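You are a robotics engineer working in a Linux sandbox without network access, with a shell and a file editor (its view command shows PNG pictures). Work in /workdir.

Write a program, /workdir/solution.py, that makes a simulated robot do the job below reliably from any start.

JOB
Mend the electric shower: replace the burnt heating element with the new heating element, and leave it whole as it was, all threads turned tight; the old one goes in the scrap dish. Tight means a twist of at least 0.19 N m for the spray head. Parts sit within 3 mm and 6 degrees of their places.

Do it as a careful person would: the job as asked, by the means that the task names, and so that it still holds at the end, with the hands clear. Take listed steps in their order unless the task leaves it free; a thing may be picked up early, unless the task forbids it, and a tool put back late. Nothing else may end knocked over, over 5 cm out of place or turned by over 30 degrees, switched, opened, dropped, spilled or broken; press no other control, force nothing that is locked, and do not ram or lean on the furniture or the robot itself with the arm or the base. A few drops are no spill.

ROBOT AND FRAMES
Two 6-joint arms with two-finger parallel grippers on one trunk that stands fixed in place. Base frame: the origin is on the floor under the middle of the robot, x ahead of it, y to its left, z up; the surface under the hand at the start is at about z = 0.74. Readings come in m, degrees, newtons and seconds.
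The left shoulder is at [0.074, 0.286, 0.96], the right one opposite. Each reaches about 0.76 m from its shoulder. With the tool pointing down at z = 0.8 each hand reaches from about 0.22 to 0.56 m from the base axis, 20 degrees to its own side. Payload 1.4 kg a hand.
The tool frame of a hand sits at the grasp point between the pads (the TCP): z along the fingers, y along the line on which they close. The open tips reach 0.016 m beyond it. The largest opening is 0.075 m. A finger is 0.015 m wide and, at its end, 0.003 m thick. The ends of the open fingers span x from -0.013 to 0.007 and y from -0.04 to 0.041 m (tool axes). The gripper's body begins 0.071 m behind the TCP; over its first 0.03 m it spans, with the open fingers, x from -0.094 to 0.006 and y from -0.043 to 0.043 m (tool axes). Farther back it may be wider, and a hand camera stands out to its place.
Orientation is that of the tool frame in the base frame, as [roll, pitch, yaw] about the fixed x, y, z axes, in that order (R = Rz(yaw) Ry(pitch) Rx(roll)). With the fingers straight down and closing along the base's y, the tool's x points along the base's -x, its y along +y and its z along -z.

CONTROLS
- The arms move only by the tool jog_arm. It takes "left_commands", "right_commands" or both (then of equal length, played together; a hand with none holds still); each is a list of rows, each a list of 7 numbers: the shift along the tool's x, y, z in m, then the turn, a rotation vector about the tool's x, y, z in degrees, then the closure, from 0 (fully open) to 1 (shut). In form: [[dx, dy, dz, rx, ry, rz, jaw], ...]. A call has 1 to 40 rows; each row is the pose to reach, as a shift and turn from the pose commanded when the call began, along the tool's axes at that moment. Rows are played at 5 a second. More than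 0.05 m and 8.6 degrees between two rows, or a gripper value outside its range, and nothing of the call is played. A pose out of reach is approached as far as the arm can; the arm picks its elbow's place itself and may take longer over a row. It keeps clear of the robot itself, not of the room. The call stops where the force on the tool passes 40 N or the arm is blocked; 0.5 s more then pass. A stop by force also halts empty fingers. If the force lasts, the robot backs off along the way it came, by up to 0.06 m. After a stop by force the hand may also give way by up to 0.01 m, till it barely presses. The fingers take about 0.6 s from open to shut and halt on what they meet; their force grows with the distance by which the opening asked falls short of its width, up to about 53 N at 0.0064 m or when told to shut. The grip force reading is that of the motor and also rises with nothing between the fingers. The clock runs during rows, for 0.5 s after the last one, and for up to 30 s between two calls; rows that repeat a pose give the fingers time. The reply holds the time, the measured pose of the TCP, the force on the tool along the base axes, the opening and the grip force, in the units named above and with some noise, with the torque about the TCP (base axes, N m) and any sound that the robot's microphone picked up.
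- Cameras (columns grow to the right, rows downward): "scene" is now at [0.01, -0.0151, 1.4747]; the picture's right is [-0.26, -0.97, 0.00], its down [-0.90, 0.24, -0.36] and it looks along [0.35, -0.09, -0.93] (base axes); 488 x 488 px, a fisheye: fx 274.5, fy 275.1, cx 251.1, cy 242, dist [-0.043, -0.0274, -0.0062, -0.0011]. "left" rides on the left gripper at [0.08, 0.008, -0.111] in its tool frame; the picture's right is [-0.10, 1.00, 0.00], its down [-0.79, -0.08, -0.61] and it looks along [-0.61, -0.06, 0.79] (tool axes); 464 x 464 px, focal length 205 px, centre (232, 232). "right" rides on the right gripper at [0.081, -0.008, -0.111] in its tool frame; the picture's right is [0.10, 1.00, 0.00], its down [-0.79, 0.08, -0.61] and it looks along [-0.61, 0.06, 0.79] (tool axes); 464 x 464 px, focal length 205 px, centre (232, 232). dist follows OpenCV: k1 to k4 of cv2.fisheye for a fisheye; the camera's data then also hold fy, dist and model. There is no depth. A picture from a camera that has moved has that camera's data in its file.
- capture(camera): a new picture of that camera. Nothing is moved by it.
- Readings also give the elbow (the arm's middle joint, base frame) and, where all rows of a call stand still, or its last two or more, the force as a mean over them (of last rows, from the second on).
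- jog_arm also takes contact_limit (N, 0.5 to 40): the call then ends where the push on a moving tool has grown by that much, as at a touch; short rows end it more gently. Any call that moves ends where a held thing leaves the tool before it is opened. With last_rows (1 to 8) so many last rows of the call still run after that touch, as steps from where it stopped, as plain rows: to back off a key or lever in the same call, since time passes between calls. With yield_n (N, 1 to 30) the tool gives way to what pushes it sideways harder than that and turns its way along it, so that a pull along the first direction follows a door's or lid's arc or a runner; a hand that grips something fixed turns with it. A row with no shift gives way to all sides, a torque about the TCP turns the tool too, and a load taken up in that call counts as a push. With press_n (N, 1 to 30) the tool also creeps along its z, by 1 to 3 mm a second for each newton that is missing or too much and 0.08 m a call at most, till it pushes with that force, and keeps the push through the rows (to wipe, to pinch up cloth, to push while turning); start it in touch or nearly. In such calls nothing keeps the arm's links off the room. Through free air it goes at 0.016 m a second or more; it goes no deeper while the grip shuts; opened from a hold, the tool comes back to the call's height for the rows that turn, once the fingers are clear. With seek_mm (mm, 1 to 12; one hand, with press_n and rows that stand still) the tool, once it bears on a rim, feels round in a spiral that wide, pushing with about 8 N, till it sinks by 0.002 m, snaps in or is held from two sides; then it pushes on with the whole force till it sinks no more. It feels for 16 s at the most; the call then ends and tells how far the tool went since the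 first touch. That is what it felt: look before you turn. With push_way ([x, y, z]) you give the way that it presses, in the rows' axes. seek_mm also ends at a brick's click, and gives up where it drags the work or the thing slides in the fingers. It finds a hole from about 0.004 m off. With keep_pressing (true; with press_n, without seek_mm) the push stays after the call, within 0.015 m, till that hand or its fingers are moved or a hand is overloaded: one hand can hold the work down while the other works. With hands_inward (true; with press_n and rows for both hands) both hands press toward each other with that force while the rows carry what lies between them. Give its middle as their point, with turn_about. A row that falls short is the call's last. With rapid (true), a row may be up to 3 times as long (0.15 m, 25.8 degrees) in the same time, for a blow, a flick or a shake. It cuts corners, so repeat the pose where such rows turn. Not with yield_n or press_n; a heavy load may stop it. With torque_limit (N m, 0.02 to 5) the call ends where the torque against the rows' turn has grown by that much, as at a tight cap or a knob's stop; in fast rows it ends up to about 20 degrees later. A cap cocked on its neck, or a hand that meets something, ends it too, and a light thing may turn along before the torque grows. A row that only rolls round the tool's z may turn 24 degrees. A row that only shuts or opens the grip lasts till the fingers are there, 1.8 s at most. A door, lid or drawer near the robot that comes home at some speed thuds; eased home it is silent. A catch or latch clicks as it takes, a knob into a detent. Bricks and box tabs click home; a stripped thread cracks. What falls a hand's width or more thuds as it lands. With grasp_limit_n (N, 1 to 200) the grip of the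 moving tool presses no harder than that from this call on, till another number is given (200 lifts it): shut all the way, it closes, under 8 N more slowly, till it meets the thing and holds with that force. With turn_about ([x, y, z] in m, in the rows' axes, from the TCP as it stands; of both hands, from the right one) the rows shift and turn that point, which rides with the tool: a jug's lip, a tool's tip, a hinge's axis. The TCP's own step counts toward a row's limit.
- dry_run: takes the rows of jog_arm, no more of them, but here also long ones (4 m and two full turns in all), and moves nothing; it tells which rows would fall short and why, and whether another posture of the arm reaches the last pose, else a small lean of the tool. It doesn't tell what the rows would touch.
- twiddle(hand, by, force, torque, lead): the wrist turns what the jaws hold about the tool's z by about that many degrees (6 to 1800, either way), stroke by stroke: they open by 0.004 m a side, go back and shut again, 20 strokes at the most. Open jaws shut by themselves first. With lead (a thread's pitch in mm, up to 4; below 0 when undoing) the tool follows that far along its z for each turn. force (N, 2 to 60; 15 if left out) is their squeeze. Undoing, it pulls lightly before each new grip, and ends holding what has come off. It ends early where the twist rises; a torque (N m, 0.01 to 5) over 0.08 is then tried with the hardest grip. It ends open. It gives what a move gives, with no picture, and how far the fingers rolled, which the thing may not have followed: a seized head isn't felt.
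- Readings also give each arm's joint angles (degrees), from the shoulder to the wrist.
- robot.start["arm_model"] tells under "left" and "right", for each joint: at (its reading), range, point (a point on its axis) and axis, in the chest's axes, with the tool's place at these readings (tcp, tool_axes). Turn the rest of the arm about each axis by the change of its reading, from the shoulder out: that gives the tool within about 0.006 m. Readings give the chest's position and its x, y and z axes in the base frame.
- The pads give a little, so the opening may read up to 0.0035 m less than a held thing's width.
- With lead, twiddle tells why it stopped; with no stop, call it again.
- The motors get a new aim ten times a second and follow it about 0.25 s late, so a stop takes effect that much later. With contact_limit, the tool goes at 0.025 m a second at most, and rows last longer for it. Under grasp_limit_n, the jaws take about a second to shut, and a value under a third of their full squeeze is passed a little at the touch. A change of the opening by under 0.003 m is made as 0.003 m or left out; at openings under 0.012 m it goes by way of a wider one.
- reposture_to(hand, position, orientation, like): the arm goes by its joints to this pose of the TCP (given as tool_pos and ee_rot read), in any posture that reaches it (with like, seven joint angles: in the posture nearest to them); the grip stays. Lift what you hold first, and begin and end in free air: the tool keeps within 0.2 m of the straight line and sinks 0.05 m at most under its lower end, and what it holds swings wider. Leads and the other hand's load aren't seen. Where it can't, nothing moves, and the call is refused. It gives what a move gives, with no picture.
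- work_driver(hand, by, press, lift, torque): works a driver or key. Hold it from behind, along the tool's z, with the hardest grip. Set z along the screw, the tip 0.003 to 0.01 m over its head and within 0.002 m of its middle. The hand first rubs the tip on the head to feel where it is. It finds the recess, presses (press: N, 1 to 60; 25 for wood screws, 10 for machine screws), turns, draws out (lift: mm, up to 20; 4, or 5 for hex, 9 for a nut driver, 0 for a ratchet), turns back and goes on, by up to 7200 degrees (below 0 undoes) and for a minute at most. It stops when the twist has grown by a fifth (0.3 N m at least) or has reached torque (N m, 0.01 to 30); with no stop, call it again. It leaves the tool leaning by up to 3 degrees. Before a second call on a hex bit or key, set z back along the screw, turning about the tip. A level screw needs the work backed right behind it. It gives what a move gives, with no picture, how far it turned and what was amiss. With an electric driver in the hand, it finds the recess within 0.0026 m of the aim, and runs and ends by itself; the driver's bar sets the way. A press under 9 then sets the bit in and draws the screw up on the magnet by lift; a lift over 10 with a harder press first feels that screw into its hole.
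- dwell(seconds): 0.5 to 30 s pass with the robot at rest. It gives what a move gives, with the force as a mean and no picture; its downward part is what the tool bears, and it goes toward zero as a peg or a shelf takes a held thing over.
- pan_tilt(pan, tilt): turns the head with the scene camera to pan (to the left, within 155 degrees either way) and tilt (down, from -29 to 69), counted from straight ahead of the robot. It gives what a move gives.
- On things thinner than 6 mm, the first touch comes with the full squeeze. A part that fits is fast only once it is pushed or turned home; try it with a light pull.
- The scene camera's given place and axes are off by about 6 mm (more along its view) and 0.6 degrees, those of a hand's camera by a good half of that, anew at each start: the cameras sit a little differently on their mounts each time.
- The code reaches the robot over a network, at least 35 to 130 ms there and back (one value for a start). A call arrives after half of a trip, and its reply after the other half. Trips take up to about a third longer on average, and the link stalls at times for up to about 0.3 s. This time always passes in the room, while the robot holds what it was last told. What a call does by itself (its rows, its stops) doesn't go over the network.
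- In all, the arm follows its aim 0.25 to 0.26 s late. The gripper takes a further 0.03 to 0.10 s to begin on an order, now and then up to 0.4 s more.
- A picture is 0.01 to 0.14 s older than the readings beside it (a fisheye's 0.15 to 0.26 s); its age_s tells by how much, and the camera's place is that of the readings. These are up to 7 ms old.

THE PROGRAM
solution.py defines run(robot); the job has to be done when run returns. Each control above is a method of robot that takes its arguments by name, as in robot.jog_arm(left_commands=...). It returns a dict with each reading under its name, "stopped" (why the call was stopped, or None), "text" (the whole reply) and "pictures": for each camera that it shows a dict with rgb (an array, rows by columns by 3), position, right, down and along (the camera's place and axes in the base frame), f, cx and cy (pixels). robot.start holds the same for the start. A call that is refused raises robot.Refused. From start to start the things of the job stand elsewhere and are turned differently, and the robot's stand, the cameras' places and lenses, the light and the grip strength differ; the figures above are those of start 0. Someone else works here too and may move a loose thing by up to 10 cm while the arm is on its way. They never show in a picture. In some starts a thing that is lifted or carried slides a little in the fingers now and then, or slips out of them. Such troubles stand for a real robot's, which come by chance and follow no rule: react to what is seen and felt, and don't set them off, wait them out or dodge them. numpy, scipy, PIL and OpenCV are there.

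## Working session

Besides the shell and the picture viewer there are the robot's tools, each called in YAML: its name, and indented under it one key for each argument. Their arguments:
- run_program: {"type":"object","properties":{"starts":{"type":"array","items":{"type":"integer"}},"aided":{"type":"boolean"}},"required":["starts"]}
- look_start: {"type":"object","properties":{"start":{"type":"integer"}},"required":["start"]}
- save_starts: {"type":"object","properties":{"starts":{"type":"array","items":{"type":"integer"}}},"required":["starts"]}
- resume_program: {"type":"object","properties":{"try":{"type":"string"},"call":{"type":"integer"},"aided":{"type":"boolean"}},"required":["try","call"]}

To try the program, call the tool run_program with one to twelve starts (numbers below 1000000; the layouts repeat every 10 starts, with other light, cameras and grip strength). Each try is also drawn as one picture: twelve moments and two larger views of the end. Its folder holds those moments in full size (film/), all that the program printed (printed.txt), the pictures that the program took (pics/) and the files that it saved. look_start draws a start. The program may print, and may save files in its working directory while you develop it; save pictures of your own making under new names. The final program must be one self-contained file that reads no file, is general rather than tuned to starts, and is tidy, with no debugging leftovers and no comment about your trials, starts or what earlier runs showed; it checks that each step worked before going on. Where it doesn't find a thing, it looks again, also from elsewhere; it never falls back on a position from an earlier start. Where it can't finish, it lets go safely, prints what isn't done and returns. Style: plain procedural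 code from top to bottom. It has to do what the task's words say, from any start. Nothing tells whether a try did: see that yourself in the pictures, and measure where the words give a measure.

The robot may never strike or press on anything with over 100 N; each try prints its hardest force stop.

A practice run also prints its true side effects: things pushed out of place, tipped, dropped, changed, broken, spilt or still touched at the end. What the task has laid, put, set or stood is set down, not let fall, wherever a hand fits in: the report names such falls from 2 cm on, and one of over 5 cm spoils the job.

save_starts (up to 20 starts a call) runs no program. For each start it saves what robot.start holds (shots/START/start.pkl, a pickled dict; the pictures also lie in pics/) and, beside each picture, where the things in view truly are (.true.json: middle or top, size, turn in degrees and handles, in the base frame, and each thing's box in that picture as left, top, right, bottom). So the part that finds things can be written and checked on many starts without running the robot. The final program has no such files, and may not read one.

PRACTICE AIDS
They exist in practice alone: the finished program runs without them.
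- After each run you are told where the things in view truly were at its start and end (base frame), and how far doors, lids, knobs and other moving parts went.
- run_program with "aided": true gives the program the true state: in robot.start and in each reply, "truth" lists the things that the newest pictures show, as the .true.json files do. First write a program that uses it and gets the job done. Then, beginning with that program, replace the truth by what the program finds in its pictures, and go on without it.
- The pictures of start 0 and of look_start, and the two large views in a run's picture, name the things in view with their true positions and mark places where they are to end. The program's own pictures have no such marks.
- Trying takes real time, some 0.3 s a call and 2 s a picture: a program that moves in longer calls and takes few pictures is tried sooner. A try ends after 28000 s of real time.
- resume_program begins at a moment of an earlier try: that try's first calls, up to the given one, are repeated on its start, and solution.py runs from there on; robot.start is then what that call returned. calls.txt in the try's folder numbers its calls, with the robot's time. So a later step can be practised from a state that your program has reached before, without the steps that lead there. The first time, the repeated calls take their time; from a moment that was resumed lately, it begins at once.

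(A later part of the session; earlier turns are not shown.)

View /workdir/tmp/m.png

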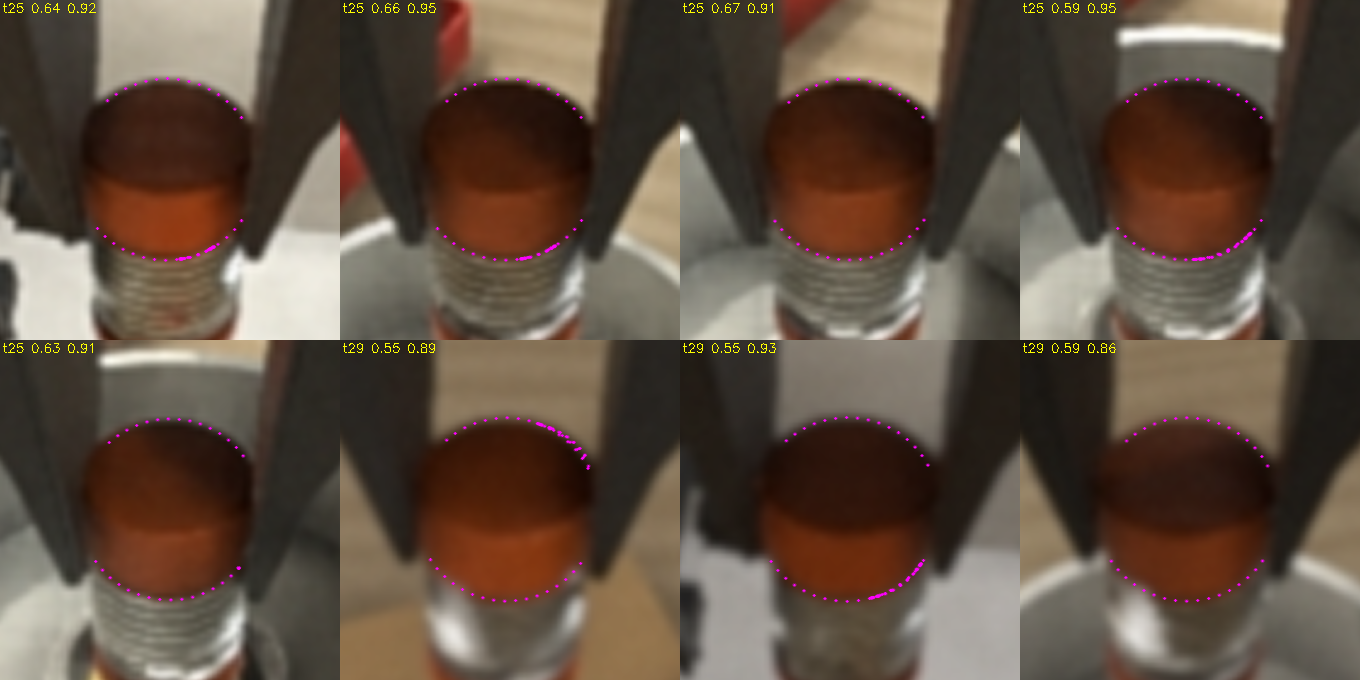

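```bash
cd /workdir && wc -l src/*.py && grep -n "def see_held" -A60 src/c_find.py
```

```text
  312 src/a_base.py
  310 src/b_vision.py
  228 src/c_find.py
  293 src/d_handle.py
   79 src/dbg.py
  490 src/e_job.py
 1712 total
74:def see_held(hand, part, cam=None, behind=()):
75-    """Check that the part is still between the fingers and measure how it sits there; it may have swung about the pads."""
76-    arm, cam = ARMS[hand], cam or look(hand)
77-    require(abs(arm['width'] - part['width']) < 0.006, f'the {part["name"]} has slipped out of the fingers')
78-    T, share = search(cam, part['shape'], [tool(hand) @ arm['held']], IN_FINGERS, behind, window=6)
79-    if share < 0.7:
80-        swung = [tool(hand) @ pose(PAD) @ turn('y', angle) @ pose(-PAD) @ arm['held'] for angle in range(-60, 61, 12)]
81-        other, more = search(cam, part['shape'], swung, (5, 5, 5, 6, 6, 3), behind, window=10)
82-        T, share = (other, more) if more > share + 0.12 else (T, share)
83-    require(share > FOUND, f'the {part["name"]} is not to be seen between the fingers')
84-    arm['held'] = inverse(tool(hand)) @ T
85-    return T
86-
87-
88-def free_spot(near, radius, suits, avoid=()):
89-    """The place closest to a wanted one that has room around it and suits the arms."""
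90-    grid = np.array([(x, y) for x in np.arange(-0.3, 0.3, 0.01) for y in np.arange(-0.3, 0.3, 0.01)]) + near[:2]
91-    grid = grid[(grid[:, 0] > 0.17 + radius) & (grid[:, 0] < 0.62) & (np.abs(grid[:, 1]) < 0.46)]
92-    room = np.full(len(grid), 1.0)
93-    for centre, size in [(point, 0) for point in JOB['clutter'][::3]] + list(avoid):
94-        room = np.minimum(room, np.linalg.norm(grid - centre[:2], axis=1) - size)
95-    cost = np.linalg.norm(grid - near[:2], axis=1) + 20 * np.maximum(0, radius - room)
96-    for spot in grid[np.argsort(cost)[:600]]:
97-        if suits(np.r_[spot, TABLE_Z]):
98-            return np.r_[spot, TABLE_Z]
99-    raise RuntimeError('there is no free place within reach')
100-
101-
102-def looks_like(cam, part, T, behind):
103-    """Whether the picture has the part's colours, shaded or lit, where the part would show."""
104-    eye, spread = cam['at'][:3, 3], np.linspace(-0.7, 0.7, 5) * part['radius']
105-    points = apply(T, [(x, y, z) for x in spread for y in spread for z in np.linspace(0.3, 0.9, 4) * part['height']])
106-    depth, shaded = cast(placed(part['shape'], T), eye, unit(points - eye))
107-    shown = depth < cast(behind, eye, unit(points - eye))[0]
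108-    seen = sample(with_colours(cam)['colours'], project(cam, points))
109-    alike = np.any([(np.abs(seen - colour) < (0.45, 0.5, 0.2)).all(axis=1) for colour in (shaded, part['colour'])], axis=0)
110-    return (alike & shown).sum() > 0.4 * shown.sum()
111-
112-
113-def ends_mixed_up(cam, T):
114-    """Whether the chamber is truly the other way round than in this pose: its open end has a dark middle."""
115-    eye, ring = apply(inverse(T), cam['at'][:3, 3]), np.array([turn('z', yaw)[:3, 0] for yaw in range(0, 360, 15)])
116-    end = UP * CHAMBER['height'] * (eye[2] > CHAMBER['height'] / 2)
117-    middle, rim = (np.median(sample(cam['image'][..., 2], project(cam, apply(T, end + radius * ring)))) for radius in (0.008, 0.0222))
118-    say('   ends', middle, rim, unit(eye - end)[2])
119-    return unit(eye - end)[2] * (1 if end[2] else -1) > 0.3 and (rim > 1.25 * middle) == (end[2] > 0)
120-
121-
122-def middle_of(part, T):
123-    return apply(T, UP * part['height'] / 2)
124-
125-
126-def on_shower(part, T):
127-    return length(middle_of(part, T)[:2] - JOB['shower'][:2, 3]) < 0.06 and middle_of(part, T)[2] > TABLE_Z + 0.03
128-
129-
130-def can_roll(part):
131-    return part['radius'] < part['height'] / 2
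132-
133-
134-def see_loose(cam, part, guesses, window=12):
```

```bash
cd /workdir && cat src/a_base.py src/b_vision.py
```

```text
"""Mend the electric shower: open it, change the heating element and close it again.

Things are found by fitting their outlines, drawn as solids of revolution, to the pictures.
Poses are 4 x 4 matrices in the base frame. Drawings are in mm, everything else is in m.
A step that does not work out raises RuntimeError and is then tried again.
"""
from functools import partial

import cv2
import numpy as np
from scipy.optimize import least_squares
from scipy.spatial.transform import Rotation

TABLE_Z = 0.74
UP = np.array([0.0, 0.0, 1.0])
JOB = {}   # the robot and what is known of the things on the table
ARMS = {}  # state of each arm


# ---------------------------------------------------------------- poses

def pose(place=(0, 0, 0), axes=np.eye(3)):
    T = np.eye(4)
    T[:3, :3], T[:3, 3] = axes, place
    return T


def turn(order, angles):
    return pose(axes=Rotation.from_euler(order, angles, degrees=True).as_matrix())


def inverse(T):
    return np.linalg.inv(T)


def apply(T, points):
    return np.asarray(points) @ T[:3, :3].T + T[:3, 3]


def raised(T, height):
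    return pose(UP * height) @ T


def gap(A, B):
    """Shift and rotation vector that lead from pose A to pose B."""
    return np.r_[B[:3, 3] - A[:3, 3], cv2.Rodrigues(B[:3, :3] @ A[:3, :3].T)[0].ravel()]


def nudged(T, change):
    return pose(T[:3, 3] + change[:3], cv2.Rodrigues(np.array(change[3:], float))[0] @ T[:3, :3])


def length(vector):
    return float(np.linalg.norm(vector))


def unit(vectors):
    return vectors / (np.linalg.norm(vectors, axis=-1, keepdims=True) + 1e-12)


def bearing(vector):
    return float(np.degrees(np.arctan2(vector[1], vector[0])))


def wrapped(angle, period=360):
    return (angle + period / 2) % period - period / 2


def upright(place, yaw=0.0):
    return pose(place) @ turn('z', yaw)


def heading_of(T):
    """Direction toward which a tool leans, or would lean."""
    return bearing(T[:3, 1]) - 90


def tilt(T):
    return float(np.degrees(np.arccos(np.clip(T[2, 2], -1, 1))))


def require(condition, trouble):
    if not condition:
        raise RuntimeError(trouble)


# ---------------------------------------------------------------- arms

JOINTS = [0, 1, 3, 4, 5, 6]
STIFFNESS = np.array([80, 80, 80, 10, 10, 10.0])  # N m per radian
PAD = np.array([-0.0025, 0.0, 0.010])             # middle of the finger pads in the tool frame
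OPEN = 0.075
ROWS = 30                                         # in one call
OTHER = {'left': 'right', 'right': 'left'}
REST = {'left': (0.25, 0.34, 0.97), 'right': (0.25, -0.38, 0.97)}
MOUNT = {'left': pose((0.080, 0.008, -0.111)) @ turn('xyz', (-37.76, 0, 95.59)),
         'right': pose((0.081, -0.008, -0.111)) @ turn('xyz', (-37.76, 0, 84.41))}


def pointing(place, yaw, lean=0.0):
    """Tool pose with the pads at a place and the fingers down, leaning toward the yaw."""
    return pose(place) @ turn('yz', (180 - lean, yaw)) @ pose(-PAD)


def set_up(robot):
    start = robot.start
    chest = pose(start['chest position'], np.array(start['chest axes']).T)
    JOB.clear()
    JOB.update(robot=robot, heard='')
    for hand in OTHER:
        model = start['arm_model'][hand]
        axis, point, at, limits = (np.array(model[key], float)[JOINTS] for key in ('axis', 'point', 'at', 'range'))
        axes = Rotation.from_matrix(np.array(model['tool_axes']).T).as_matrix()
        ARMS[hand] = dict(axis=unit(axis @ chest[:3, :3].T), point=apply(chest, point), at=np.radians(at),
                          limits=np.radians(limits), tool=chest @ pose(model['tcp'], axes),
                          offset=np.zeros(6), mount=MOUNT[hand], jaw=0.0, part=None, held=None, stopped=False)
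    take_readings(start)
    for hand in OTHER:
        aim_where_it_is(hand)


def forward(hand, angles):
    """Tool pose and Jacobian for these joint angles."""
    arm, T, axes, points = ARMS[hand], np.eye(4), [], []
    for axis, point, angle in zip(arm['axis'], arm['point'], angles - arm['at']):
        axes.append(T[:3, :3] @ axis)
        points.append(apply(T, point))
        R = cv2.Rodrigues(axis * angle)[0]
        T = T @ pose(point - R @ point, R)
    T = T @ arm['tool']
    return T, np.hstack([np.cross(axes, T[:3, 3] - np.array(points)), axes]).T


def solve(hand, goal, angles, margin=-10):
    """Joint angles for a tool pose, a margin away from the stops, and whether they reach it."""
    arm = ARMS[hand]
    low, high = (arm['limits'] + arm['offset'][:, None] + np.radians([margin, -margin])).T
    low[2] = max(low[2], np.radians(2 + 2 * margin))
    weight = np.array([1, 1, 1, 0.2, 0.2, 0.2])
    for _ in range(40):
        T, J = forward(hand, angles)
        miss, J = gap(T, goal) * weight, J * weight[:, None]
        if length(miss) < 2e-5:
            break
        change = np.linalg.solve(J.T @ J + 1e-5 * np.eye(6), J.T @ miss)
        angles = np.clip(angles + change / max(1, length(change) / 0.4), low, high)
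    return angles, length(miss) < 5e-4


def posture(hand, goal, margin):
    start = np.radians([facing(hand, goal[:3, 3]), 10, 100, 50, 90, 0]) + ARMS[hand]['offset']
    return solve(hand, goal, start, margin)


def reachable(hand, *goals, margin=6):
    return all(posture(hand, goal, margin)[1] for goal in goals)


def feasible(hand, *goals, margin=6):
    """Whether the arm reaches these poses and also keeps clear of the robot itself there."""
    if not reachable(hand, *goals, margin=margin):
        return False
    poses = [forward(hand, posture(hand, goal, margin)[0] - ARMS[hand]['offset'])[0] for goal in goals]
    verdict = JOB['robot'].dry_run(**rows(hand, [between(hand, ARMS[hand]['sent'], poses[0], 0.5)] + poses))['text']
    return 'short' not in verdict or 'short: row 1 (' in verdict


def facing(hand, place):
    """Direction in which the arm stretches to get to a place."""
    return bearing(place[:2] - ARMS[hand]['point'][0][:2])


def take_readings(reply):
    for hand, arm in ARMS.items():
        read = pose(reply[hand + '_tool_pos']) @ turn('xyz', reply[hand + '_ee_rot'])
        arm['angles'] = solve(hand, read, np.radians(reply[hand + '_joint angles'])[JOINTS])[0]
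        arm['width'] = reply[hand + '_width']
    JOB['reply'] = reply
    JOB['heard'] += ' '.join(line for line in reply['text'].splitlines() if line.startswith('heard'))


def tool(hand):
    """Where the tool truly is: the joint readings corrected by their measured offsets."""
    return forward(hand, ARMS[hand]['angles'] + ARMS[hand]['offset'])[0]


def aim_where_it_is(hand):
    arm = ARMS[hand]
    arm.update(sent=forward(hand, arm['angles'])[0], aim=tool(hand), push=np.zeros(3))


def between(hand, A, B, share):
    """A pose on the way from A to B, on which the wrist rolls through its middle and not against its stops."""
    first, last = (facing(hand, T[:3, 3]) + wrapped(heading_of(T) - facing(hand, T[:3, 3])) for T in (A, B))
    roll = np.r_[np.zeros(5), np.radians(last - first)]
    return nudged(nudged(A, share * gap(A, nudged(B, -roll))), share * roll)


def in_steps(hand, poses, step, swing, least=0.0):
    """Stations from the first pose through the others, at most a step and a swing apart."""
    stations = []
    for A, B in zip(poses, poses[1:]):
        change = 2 * gap(A, between(hand, A, B, 0.5))
        count = int(least + max(length(change[:3]) / step, np.degrees(length(change[3:])) / swing)) + 1
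        stations += [between(hand, A, B, (k + 1) / count) for k in range(count)]
    return stations


def path(hand, *goals, push=(0, 0, 0), step=0.03, swing=6.0):
    """Motor poses from the present aim through the goals, while the soft joints build up a push."""
    arm = ARMS[hand]
    stations = in_steps(hand, (arm['aim'],) + goals, step, swing, length(push - arm['push']) / 3 / len(goals))
    angles, poses = arm['angles'] + arm['offset'], [arm['sent']]
    for station, force in zip(stations, np.linspace(arm['push'], push, len(stations) + 1)[1:]):
        angles, reached = solve(hand, station, angles, 2)
        poses.append(forward(hand, angles - arm['offset'] + force @ forward(hand, angles)[1][:3] / STIFFNESS)[0])
    require(reached, f'a place is out of reach of the {hand} hand')
    arm.update(aim=goals[-1], push=np.array(push, float))
    return in_steps(hand, poses, 0.048, 8.2)


def rows(hand, poses):
    changes = [gap(np.eye(4), inverse(ARMS[hand]['sent']) @ T) for T in poses]
    return {hand + '_commands': [np.r_[x[:3], np.degrees(x[3:]), ARMS[hand]['jaw']].tolist() for x in changes]}


def attempt(paths, **options):
    """Run the paths of one or both hands; returns why they were stopped, if they were."""
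    count = max(len(poses) for poses in paths.values())
    for first in range(0, count, ROWS):
        pieces = {hand: (poses + poses[-1:] * count)[first:min(first + ROWS, count)] for hand, poses in paths.items()}
        commands = {key: value for hand in paths for key, value in rows(hand, pieces[hand]).items()}
        take_readings(JOB['robot'].jog_arm(**commands, **options))
        stopped = JOB['reply']['stopped'] or ('out of reach' if 'out of reach' in JOB['reply']['text'] else None)
        for hand in paths:
            ARMS[hand]['sent'] = pieces[hand][-1]
            if stopped:
                aim_where_it_is(hand)
                ARMS[hand]['stopped'] = True
        if stopped:
            return stopped
    return None


def play(paths):
    stopped = attempt(paths)
    require(not stopped, f'a move was stopped: {stopped}')


def move(hand, *goals, **how):
    play({hand: path(hand, *goals, **how)})


def jaws(hand, opening):
    ARMS[hand]['jaw'] = float(np.clip(1 - opening / OPEN, 0, 1))
    play({hand: [ARMS[hand]['sent']]})


def grip(hand, width, name):
    jaws(hand, 0)
    require(-0.006 < ARMS[hand]['width'] - width < 0.003, f'the fingers missed the {name}')


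def within_reach(hand, T, margin=3):
    """The pose itself or, where the arm does not get there, the nearest one toward its shoulder."""
    back = apply(turn('z', facing(hand, T[:3, 3])), (-0.01, 0, 0))
    return next((pose(back * k) @ T for k in range(25) if reachable(hand, pose(back * k) @ T, margin=margin)), T)


def travel(hand, goal, height):
    """Go to a pose by way of a safe height."""
    stations = [within_reach(hand, raised(T, height - T[2, 3])) for T in (ARMS[hand]['aim'], goal) if T[2, 3] < height - 0.002]
    move(hand, *stations, goal, step=0.035)


def lift(hand, height):
    move(hand, within_reach(hand, raised(ARMS[hand]['aim'], height)), step=0.015)


def relax(*hands):
    """Take all push and twist out of the arms by aiming them where they are."""
    for hand in hands:
        ARMS[hand].update(aim=within_reach(hand, raised(tool(hand), 0.002)), push=np.zeros(3))
    attempt({hand: path(hand, ARMS[hand]['aim']) for hand in hands})


def renew_aim(hand):
    """After a stop the commanded pose is known only roughly: command it anew as a whole."""
    if not ARMS[hand]['stopped']:
        return
    sent, ARMS[hand]['stopped'] = ARMS[hand]['sent'], False
    angles = Rotation.from_matrix(sent[:3, :3]).as_euler('xyz', degrees=True)
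    take_readings(JOB['robot'].reposture_to(hand=hand, position=sent[:3, 3].tolist(), orientation=angles.tolist(),
                                            like=list(JOB['reply'][hand + '_joint angles'])))


def settle(hand, goal, tolerance=0.001, way=UP):
    """Come to a pose along a way, aiming off until friction leaves the tool on that line."""
    aim = goal
    for _ in range(5):
        move(hand, pose(way * 0.008) @ aim, aim, step=0.02)
        miss = gap(tool(hand), goal)
        if length(np.cross(miss[:3], way)) < tolerance:
            return nudged(aim, 0.5 * miss) @ inverse(goal)
        aim = nudged(aim, 0.8 * miss)
    return aim @ inverse(goal)


def rest(*hands):
    for hand in hands:
        if length(ARMS[hand]['aim'][:3, 3] - REST[hand]) > 0.03:
            travel(hand, pointing(REST[hand], 0), 0.9)


# ---------------------------------------------------------------- drawings of the things

# Colours are logarithms against the table: brightness, red over blue, green over the two.
MIX = np.array([[1 / 3, 1 / 3, 1 / 3], [1, 0, -1], [-0.5, 1, -0.5]], np.float32)
WOOD, WHITE, WALL, SHADE = (0, 0, 0), (0.44, -0.25, 0), (0.08, -0.22, 0), (-0.18, -0.22, 0)
GREY, SLATE, BLUE, NAVY = (0, -0.3, 0), (-0.6, -0.3, 0), (-0.08, -1.03, 0), (-0.5, -0.6, 0)
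ORANGE, RUST, COIL = (-0.15, 0.78, -0.12), (-0.7, 1.0, -0.12), (-0.45, 0, 0)
BLACK, BRASS, ROOM = (-1.2, -0.15, 0), (-0.1, 0.9, 0.3), (np.nan, -0.22, 0)  # the room may be light or dark


def lathe(start, *steps, at=np.eye(4), outlined=True):
    """Solid of revolution from a start (radius, height) by steps (radius, height, colour)."""
    profile = np.array([start] + [step[:2] for step in steps], float) / 1000
    profile[:, 1] += 1e-6 * np.arange(len(profile))
    return dict(profile=profile, colours=np.array([step[2] for step in steps], float), at=at, outlined=outlined)


def placed(shape, T):
    return [dict(solid, at=T @ solid['at']) for solid in shape]


def element_shape(top, side, coil):
    return [lathe((0, 7), (12.2, 7, side), (12.2, 14, side), (11.5, 14, side), (11.5, 35.6, coil),
                  (12.2, 35.6, side), (12.2, 49, side), (0, 49, top))]


PIN_PLACES = [pose((x, 0, 0)) for x in (-0.006, 0.006)]
PIPE_HEIGHT, PIPE_WIDTH = 0.0276, 0.026
PIPE = lathe((13, 54), (13, 102.5, WALL), (14.4, 102.5, WALL), (14.4, 114.6, WALL), (8, 114.6, SHADE), (0, 114.6, BLACK),
             at=pose(UP * PIPE_HEIGHT) @ turn('y', 90))
BODY = [lathe((46, 0), (53.6, 13.4, WOOD), (56, 44, WALL), (53.3, 44, WALL), (53.3, 60, WALL), (49.5, 60, WHITE),
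              (49.5, 24.8, SHADE), (19.5, 24.8, SHADE), (19.5, 31.1, SLATE), (17.1, 31.1, WALL), (17.1, 24.8, SLATE),
              (0, 24.8, SLATE)),
        PIPE, lathe((10.5, 25), (10.5, 32.8, BRASS), (0, 32.8, BRASS), outlined=False)]
BODY += [lathe((2.3, 33), (0, 33, BLACK), at=at) for at in PIN_PLACES]

# seat: height of the part's foot in the shower; entry: how much higher it rests when it misses the seat;
# grip: height on the part where the pads hold it; width: its width there.
HEAD = dict(name='spray head', seat=0.046, entry=0.014, grip=0.0625, width=0.058, lean=0, radius=0.058, height=0.072, colour=WHITE,
            shape=[lathe((0, 0), (58, 0, SHADE), (58.1, 17, WALL), (54.9, 46.8, WALL), (29.1, 52.8, WHITE),
                         (29.1, 70, SHADE), (0, 72, WHITE))])
BAFFLE = dict(name='baffle plate', seat=0.075, entry=0.005, grip=0.020, width=0.022, lean=10, radius=0.040, height=0.025, colour=GREY,
              shape=[lathe((0, 6), (40, 6, SLATE), (40, 9, GREY), (10.9, 9.4, GREY), (10.9, 25, SLATE), (0, 25, GREY))])
CHAMBER = dict(name='heating chamber', seat=0.025, entry=0.0043, grip=0.042, width=0.049, lean=10, radius=0.025, height=0.056, colour=BLUE,
               shape=[lathe((0, 0), (24, 0, NAVY), (24, 53, NAVY), (25, 53, NAVY), (25, 56, NAVY), (0, 56, BLUE))])
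BURNT = dict(name='burnt element', seat=0.026, entry=0.0055, grip=0.0425, width=0.0245, lean=10, radius=0.0122, height=0.049, colour=BLACK,
             shape=element_shape(BLACK, BLACK, BLACK))
NEW = dict(BURNT, name='new element', colour=ORANGE, shape=element_shape(ORANGE, RUST, COIL))


def shower_shape():
    """The shower with the parts that are in it now."""
    return BODY + [solid for part in JOB['fitted']
                   for solid in placed(part['shape'], pose(UP * (part['seat'] + JOB['loose'] * (part is HEAD))))]


def finger_lines(side, width):
    """Outer edge, tip and inner edge of one finger as the hand's camera sees them, in the tool frame."""
    outer = [(5.7, 3.3, 13), (5.8, 6.9, -9), (5.8, 14.4, -28), (5.9, 22, -46)]
    lines = outer, [(3.7, 0.8, 18.3), (3.7, 1.6, 18.3)], [(-34.2, 0, -25), (-10.6, 0, 10)]
    return [(np.array(line) / 1000 + (0, width / 2, 0)) * (1, side, 1) for line in lines]


# ---------------------------------------------------------------- pictures

SIZE = 464
PIXELS = np.stack(np.meshgrid(np.arange(SIZE), np.arange(SIZE)), axis=-1).astype(float)


def project(cam, points):
    X = (points - cam['at'][:3, 3]) @ cam['at'][:3, :3]
    return X[..., :2] / np.maximum(X[..., 2:], 1e-3) * cam['f'] + cam['centre']


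def rays(cam, pixels):
    ahead = np.ones(pixels.shape[:-1] + (1,))
    return unit(np.concatenate([(pixels - cam['centre']) / cam['f'], ahead], axis=-1) @ cam['at'][:3, :3].T)


def at_height(cam, pixels, z):
    eye, ways = cam['at'][:3, 3], rays(cam, pixels)
    return eye + ways * (z - eye[2]) / np.minimum(ways[..., 2:], -1e-3)


def sample(image, pixels):
    flat = pixels.reshape(-1, 2).astype(np.float32)
    grid = np.vstack([flat, np.zeros((-len(flat) % 1024, 2), np.float32)]).reshape(-1, 1024, 2)
    values = cv2.remap(image, grid, None, cv2.INTER_LINEAR, borderMode=cv2.BORDER_REPLICATE)
    return values.reshape((-1,) + image.shape[2:])[:len(flat)].reshape(pixels.shape[:-1] + image.shape[2:])


def camera(name, at=None):
    picture = JOB['robot'].capture(camera=name)['pictures'][name]
    if at is None:
        axes = np.array([picture['right'], picture['down'], picture['along']]).T
        at = pose(picture['position'], Rotation.from_matrix(axes).as_matrix())
    return dict(at=at, f=picture['f'], centre=np.array([picture['cx'], picture['cy']]) - 0.5, data=picture,
                image=cv2.GaussianBlur(picture['rgb'].astype(np.float32), (0, 0), 0.6) + 12,
                hidden=np.zeros((SIZE, SIZE), np.uint8))


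def look(hand):
    """Picture of a hand's camera, with the fingers of both hands marked as hiding things."""
    cam = camera(hand, tool(hand) @ ARMS[hand]['mount'])
    for owner, arm in ARMS.items():
        for side in (1, -1) if owner == hand or arm['part'] is None else ():
            y = arm['width'] / 2
            root = np.array([(x, y + out, -0.07) for x in (0.006, -0.045) for out in (0, 0.025)]) * (1, side, 1)
            outer, tip, inner = finger_lines(side, arm['width'])
            for corners in ((outer[:2], tip, inner), (outer[1:], inner[:1], root)):
                points = apply(tool(owner), np.vstack(corners))
                if apply(inverse(cam['at']), points)[:, 2].min() > 0.01:
                    cv2.fillConvexPoly(cam['hidden'], cv2.convexHull(project(cam, points).round().astype(np.int32)), 1)
    cam['hidden'][int(project(cam, apply(tool(hand), (-0.094, 0, -0.071)))[1]):] = 1
    cam['hidden'] = cv2.dilate(cam['hidden'], np.ones((3, 3)))
    return cam


def overview():
    """Scene picture redrawn as if its camera looked straight down."""
    fisheye = camera('scene')
    data, (cx, cy) = fisheye['data'], fisheye['centre']
    cam = dict(fisheye, at=pose(fisheye['at'][:3, 3]) @ turn('xz', (180, -90)), f=320.0, centre=np.array([232.0, 420.0]))
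    ways = rays(cam, PIXELS) @ fisheye['at'][:3, :3]
    lens = np.array([[data['f'], 0, cx], [0, data['fy'], cy], [0, 0, 1]])
    pixels = cv2.fisheye.projectPoints(ways.reshape(-1, 1, 3), np.zeros(3), np.zeros(3), lens, np.array(data['dist'], float))[0]
    cam['image'] = sample(fisheye['image'], pixels.reshape(SIZE, SIZE, 2))
    return with_colours(cam)


def with_colours(cam):
    ground, colours = at_height(cam, PIXELS, TABLE_Z), np.log(cam['image']) @ MIX.T
    table = (np.abs(ground[..., 0] - 0.45) < 0.28) & (np.abs(ground[..., 1] + 0.04) < 0.56) & (cam['hidden'] == 0)
    return dict(cam, table=table, colours=colours - np.median(colours[table], axis=0))


# ---------------------------------------------------------------- fitting outlines

def cast(shape, eye, ways):
    """Distance and colour of what each ray from the eye meets first."""
    depth = np.full(len(ways), np.inf)
    colour = np.where(ways[:, 2:] < (TABLE_Z - eye[2]) / np.hypot(0.55, TABLE_Z - eye[2]), WOOD, ROOM)
    for solid in shape:
        start, v = apply(inverse(solid['at']), eye), ways @ solid['at'][:3, :3]
        (r0, z0), (r1, z1) = solid['profile'][:-1].T[:, :, None], solid['profile'][1:].T[:, :, None]
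        slope, ahead = (r1 - r0) / (z1 - z0), -(v @ start)
        o = start + ahead[:, None] * v
        radius, growth = r0 + slope * (o[:, 2] - z0), slope * v[:, 2]
        a = v[:, 0] ** 2 + v[:, 1] ** 2 - growth ** 2
        b = o[:, 0] * v[:, 0] + o[:, 1] * v[:, 1] - radius * growth
        c = o[:, 0] ** 2 + o[:, 1] ** 2 - radius ** 2
        with np.errstate(invalid='ignore', divide='ignore'):
            for sign in (-1, 1):
                t = (-b + sign * np.sqrt(b * b - a * c)) / a
                z = o[:, 2] + t * v[:, 2]
                t = np.where(((z - z0) * (z - z1) <= 0) & (t + ahead > 0), t + ahead, np.inf)
                nearer = t.min(axis=0) < depth
                depth[nearer], colour[nearer] = t.min(axis=0)[nearer], solid['colours'][t.argmin(axis=0)[nearer]]
    return depth, colour


def contour(solid, eye, spacing=0.003):
    """Points and directions along a solid's rims and along its sides as seen from the eye."""
    e, profile, points, ways = apply(inverse(solid['at']), eye), solid['profile'], [], []
    for r, z in profile[profile[:, 0] > 0]:
        a = np.linspace(0, 2 * np.pi, int(2 * np.pi * np.sqrt(r * 0.05) / spacing) + 1, endpoint=False)
        points.append(np.c_[r * np.cos(a), r * np.sin(a), z + 0 * a])
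        ways.append(np.c_[-np.sin(a), np.cos(a), 0 * a])
    for (r0, z0), (r1, z1) in zip(profile, profile[1:]):
        cosine = (r0 + (r1 - r0) / (z1 - z0) * (e[2] - z0)) / (np.hypot(e[0], e[1]) + 1e-9)
        if abs(z1 - z0) > 0.001 and abs(cosine) < 0.99:
            count = int(np.hypot(r1 - r0, z1 - z0) / (0.5 * spacing)) + 1
            for a in np.arctan2(e[1], e[0]) + np.arccos(cosine) * np.array([1, -1]):
                foot, top = (np.array([r * np.cos(a), r * np.sin(a), z]) for r, z in ((r0, z0), (r1, z1)))
                points.append(np.linspace(foot, top, 2 * count + 1)[1::2])
                ways.append(np.tile(top - foot, (count, 1)))
    return apply(solid['at'], np.vstack(points)), np.vstack(ways) @ solid['at'][:3, :3].T


def across(cam, points, ways):
    pixels = project(cam, points)
    return pixels, unit(project(cam, points + 1e-4 * unit(ways)) - pixels)[:, ::-1] * (-1, 1)


def outline(cam, shape, behind=(), all_of_it=False):
    """Visible outline of a shape: points, pixels, normals and the colour step to expect across it."""
    eye, scene = cam['at'][:3, 3], list(shape) + list(behind)
    points, ways = (np.vstack(x) for x in zip(*(contour(solid, eye) for solid in shape if solid['outlined'])))
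    pixels, normals = across(cam, points, ways)
    beside = [rays(cam, pixels + side * normals) for side in (-0.7, 0.7)]
    depth, colour = cast(scene, eye, np.vstack(beside + [unit(points - eye)]))
    before, after, _ = np.split(colour, 3)
    steps = np.nan_to_num(after - before)
    seen = (np.linalg.norm(steps, axis=1) > 0.1) & ((pixels > 3) & (pixels < SIZE - 4)).all(axis=1)
    seen &= np.split(depth, 3)[2] > np.linalg.norm(points - eye, axis=1) - 0.002
    if not all_of_it:
        seen &= sample(cam['hidden'], pixels) == 0
    return points[seen], pixels[seen], normals[seen], unit(steps)[seen]


def find_edges(cam, edges, reach, faint):
    """How far from each outline pixel the picture has the expected step, how surely, and how that moves with the point."""
    points, pixels, normals, steps = edges
    s = np.arange(-np.ceil(2.2 * reach) - 1.5, np.ceil(2.2 * reach) + 1.6, 0.5)
    line, along = pixels[:, None] + s[:, None] * normals[:, None], (normals[:, ::-1] * (1, -1))[:, None]
    values = sample(cam['image'], np.stack([line - along, line, line + along])).mean(axis=0)
    change = (values[:, 2:] - values[:, :-2]) / values.mean(axis=1, keepdims=True) @ MIX.T
    match = (change * steps[:, None]).sum(axis=2)
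    a, b, c = match[:, :-2], match[:, 1:-1], match[:, 2:]
    offsets = s[2:-2] + np.clip(0.25 * (a - c) / np.minimum(a - 2 * b + c, -1e-9), -0.5, 0.5)
    weights = np.where((b > a) & (b >= c) & (b > 0), b ** 2 / (b ** 2 + faint ** 2), 0) * np.exp(-0.5 * (offsets / reach) ** 2)
    best = np.arange(len(pixels)), weights.argmax(axis=1)
    X = apply(inverse(cam['at']), points)
    slopes = np.c_[normals, -(normals * X[:, :2]).sum(axis=1) / X[:, 2]] * cam['f'] / X[:, 2:]
    return offsets[best], weights[best], slopes @ cam['at'][:3, :3].T


def align(views, guess, spread, reaches=(4, 3, 3, 2, 2, 1.5, 1, 1), faint=0.04):
    """Pose at which the edges that views(pose) expects lie on those of the pictures, and the share of them found.

    spread tells how far the guess may be off: along x, y, z in mm, then about x, y, z in degrees.
    """
    T, prior = guess, 1 / np.r_[np.array(spread[:3]) / 1000, np.radians(spread[3:])] ** 2
    for reach in reaches:
        pairs = views(T)
        points = np.vstack([edges[0] for _, edges in pairs])
        if len(points) < 15:
            return T, 0.0
        offsets, weights, slopes = (np.concatenate(x) for x in zip(*(find_edges(*pair, reach, faint) for pair in pairs)))
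        J, change = np.c_[slopes, np.cross(points - T[:3, 3], slopes)], np.zeros(6)
        for _ in range(4):
            w = weights / (reach ** 2 + ((offsets - J @ change) / 0.6) ** 2)
            change = np.linalg.solve(J.T * w @ J + np.diag(prior), J.T @ (w * offsets) + prior * gap(T, guess))
        T = nudged(T, change)
    return T, float(weights.mean())


def fit(cam, shape, guess, spread, behind=(), **how):
    return align(lambda T: [(cam, outline(cam, placed(shape, T), behind))], guess, spread, **how)


def search(cam, shape, guesses, spread, behind=(), window=20, scales=(1.0,)):
    """Slide the outline over the picture around each guess and fit it at the best places."""
    if 'gradient' not in cam:
        small = cv2.pyrDown(np.log(cam['image']) @ MIX.T)
        gradient = np.dstack([cv2.Sobel(small, cv2.CV_32F, 1, 0), cv2.Sobel(small, cv2.CV_32F, 0, 1)]) / 8
        gradient /= np.sqrt((gradient ** 2).sum(axis=2, keepdims=True) + 0.05 ** 2)
        cam['gradient'] = np.pad(gradient * (1 - cam['hidden'][::2, ::2, None]), ((60, 60), (60, 60), (0, 0)))
    eye, found = cam['at'][:3, 3], []
    for guess in guesses:
        for scale in scales:
            place = eye + (guess[:3, 3] - eye) * scale
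            _, pixels, normals, steps = outline(cam, placed(shape, pose(place, guess[:3, :3])), behind, all_of_it=True)
            votes = np.zeros((2 * window + 1,) * 2, np.float32)
            for (u, v), edge in zip(np.round(pixels / 2).astype(int) + 60, np.c_[steps * normals[:, :1], steps * normals[:, 1:]]):
                votes += cam['gradient'][v - window:v + window + 1, u - window:u + window + 1] @ edge.astype(np.float32)
            peaks = np.argwhere(votes == cv2.dilate(votes, np.ones((5, 5))))
            for v, u in peaks[np.argsort(-votes[tuple(peaks.T)])[:3]]:
                way = rays(cam, project(cam, place) + 2 * (np.array([u, v]) - window))
                weighted = way / np.square(spread[:3])
                moved = eye + way * (weighted @ (place - eye)) / (weighted @ way)
                found.append((votes[v, u] / (len(pixels) + 20), pose(moved, guess[:3, :3])))
    found.sort(key=lambda entry: -entry[0])
    starts = guesses[:1] + [T for _, T in found[:4 + len(guesses) // 3]]
    return max((fit(cam, shape, T, spread, behind) for T in starts), key=lambda result: result[1])


# ---------------------------------------------------------------- calibration

def calibrate_camera(hand):
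    """Find how the camera sits on its mount from where it sees the hand's own fingers."""
    shots = []
    for opening in (0.025, OPEN):
        jaws(hand, opening)
        shots.append((camera(hand, MOUNT[hand]), ARMS[hand]['width']))

    def finger_edges(cam, width, T):
        points, ways = [], []
        for side in (1, -1):
            for line, count in zip(finger_lines(side, width), (14, 4, 25)):
                for a, b in zip(line, line[1:]):
                    points.append(np.linspace(a, b, 2 * count + 1)[1::2])
                    ways.append(np.tile((a - b) * side, (count, 1)))
        points = apply(T, np.vstack(points))
        return (points, *across(cam, points, np.vstack(ways)), np.tile([1.0, 0, 0], (len(points), 1)))

    T, share = align(lambda T: [(cam, finger_edges(cam, width, T)) for cam, width in shots], np.eye(4),
                     (3, 3, 3, 0.25, 0.25, 0.25), reaches=(10, 10, 8, 6, 4, 3, 2, 1.5, 1, 1), faint=0.15)
    require(share > 0.4, f'the {hand} camera does not see its fingers clearly')
    ARMS[hand]['mount'] = inverse(T) @ MOUNT[hand]


def calibrate_joints(hand, views, shower, doubt):
    """Joint offsets under which all views (joint angles, shower in the tool frame) show one upright shower."""
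    yaw, noise = bearing(shower[:3, 0]), np.r_[[0.0015] * 3, np.radians([0.5, 0.5, 1.0])]

    def standing(x):
        return upright(np.r_[shower[:2, 3] + x[6:8], TABLE_Z], yaw + x[8])

    def misses(x):
        seen = [gap(standing(x), forward(hand, angles + x[:6])[0] @ relative) / noise for angles, relative in views]
        return np.concatenate(seen + [x[:6] / np.radians(3), x[6:8] / doubt, x[8:] / (500 * doubt)])

    x = least_squares(misses, np.zeros(9), x_scale=[0.05] * 6 + [0.01, 0.01, 3]).x
    arm = ARMS[hand]
    arm['offset'] = x[:6]
    arm['aim'] = forward(hand, solve(hand, arm['sent'], arm['angles'])[0] + arm['offset'])[0]
    return standing(x)
```

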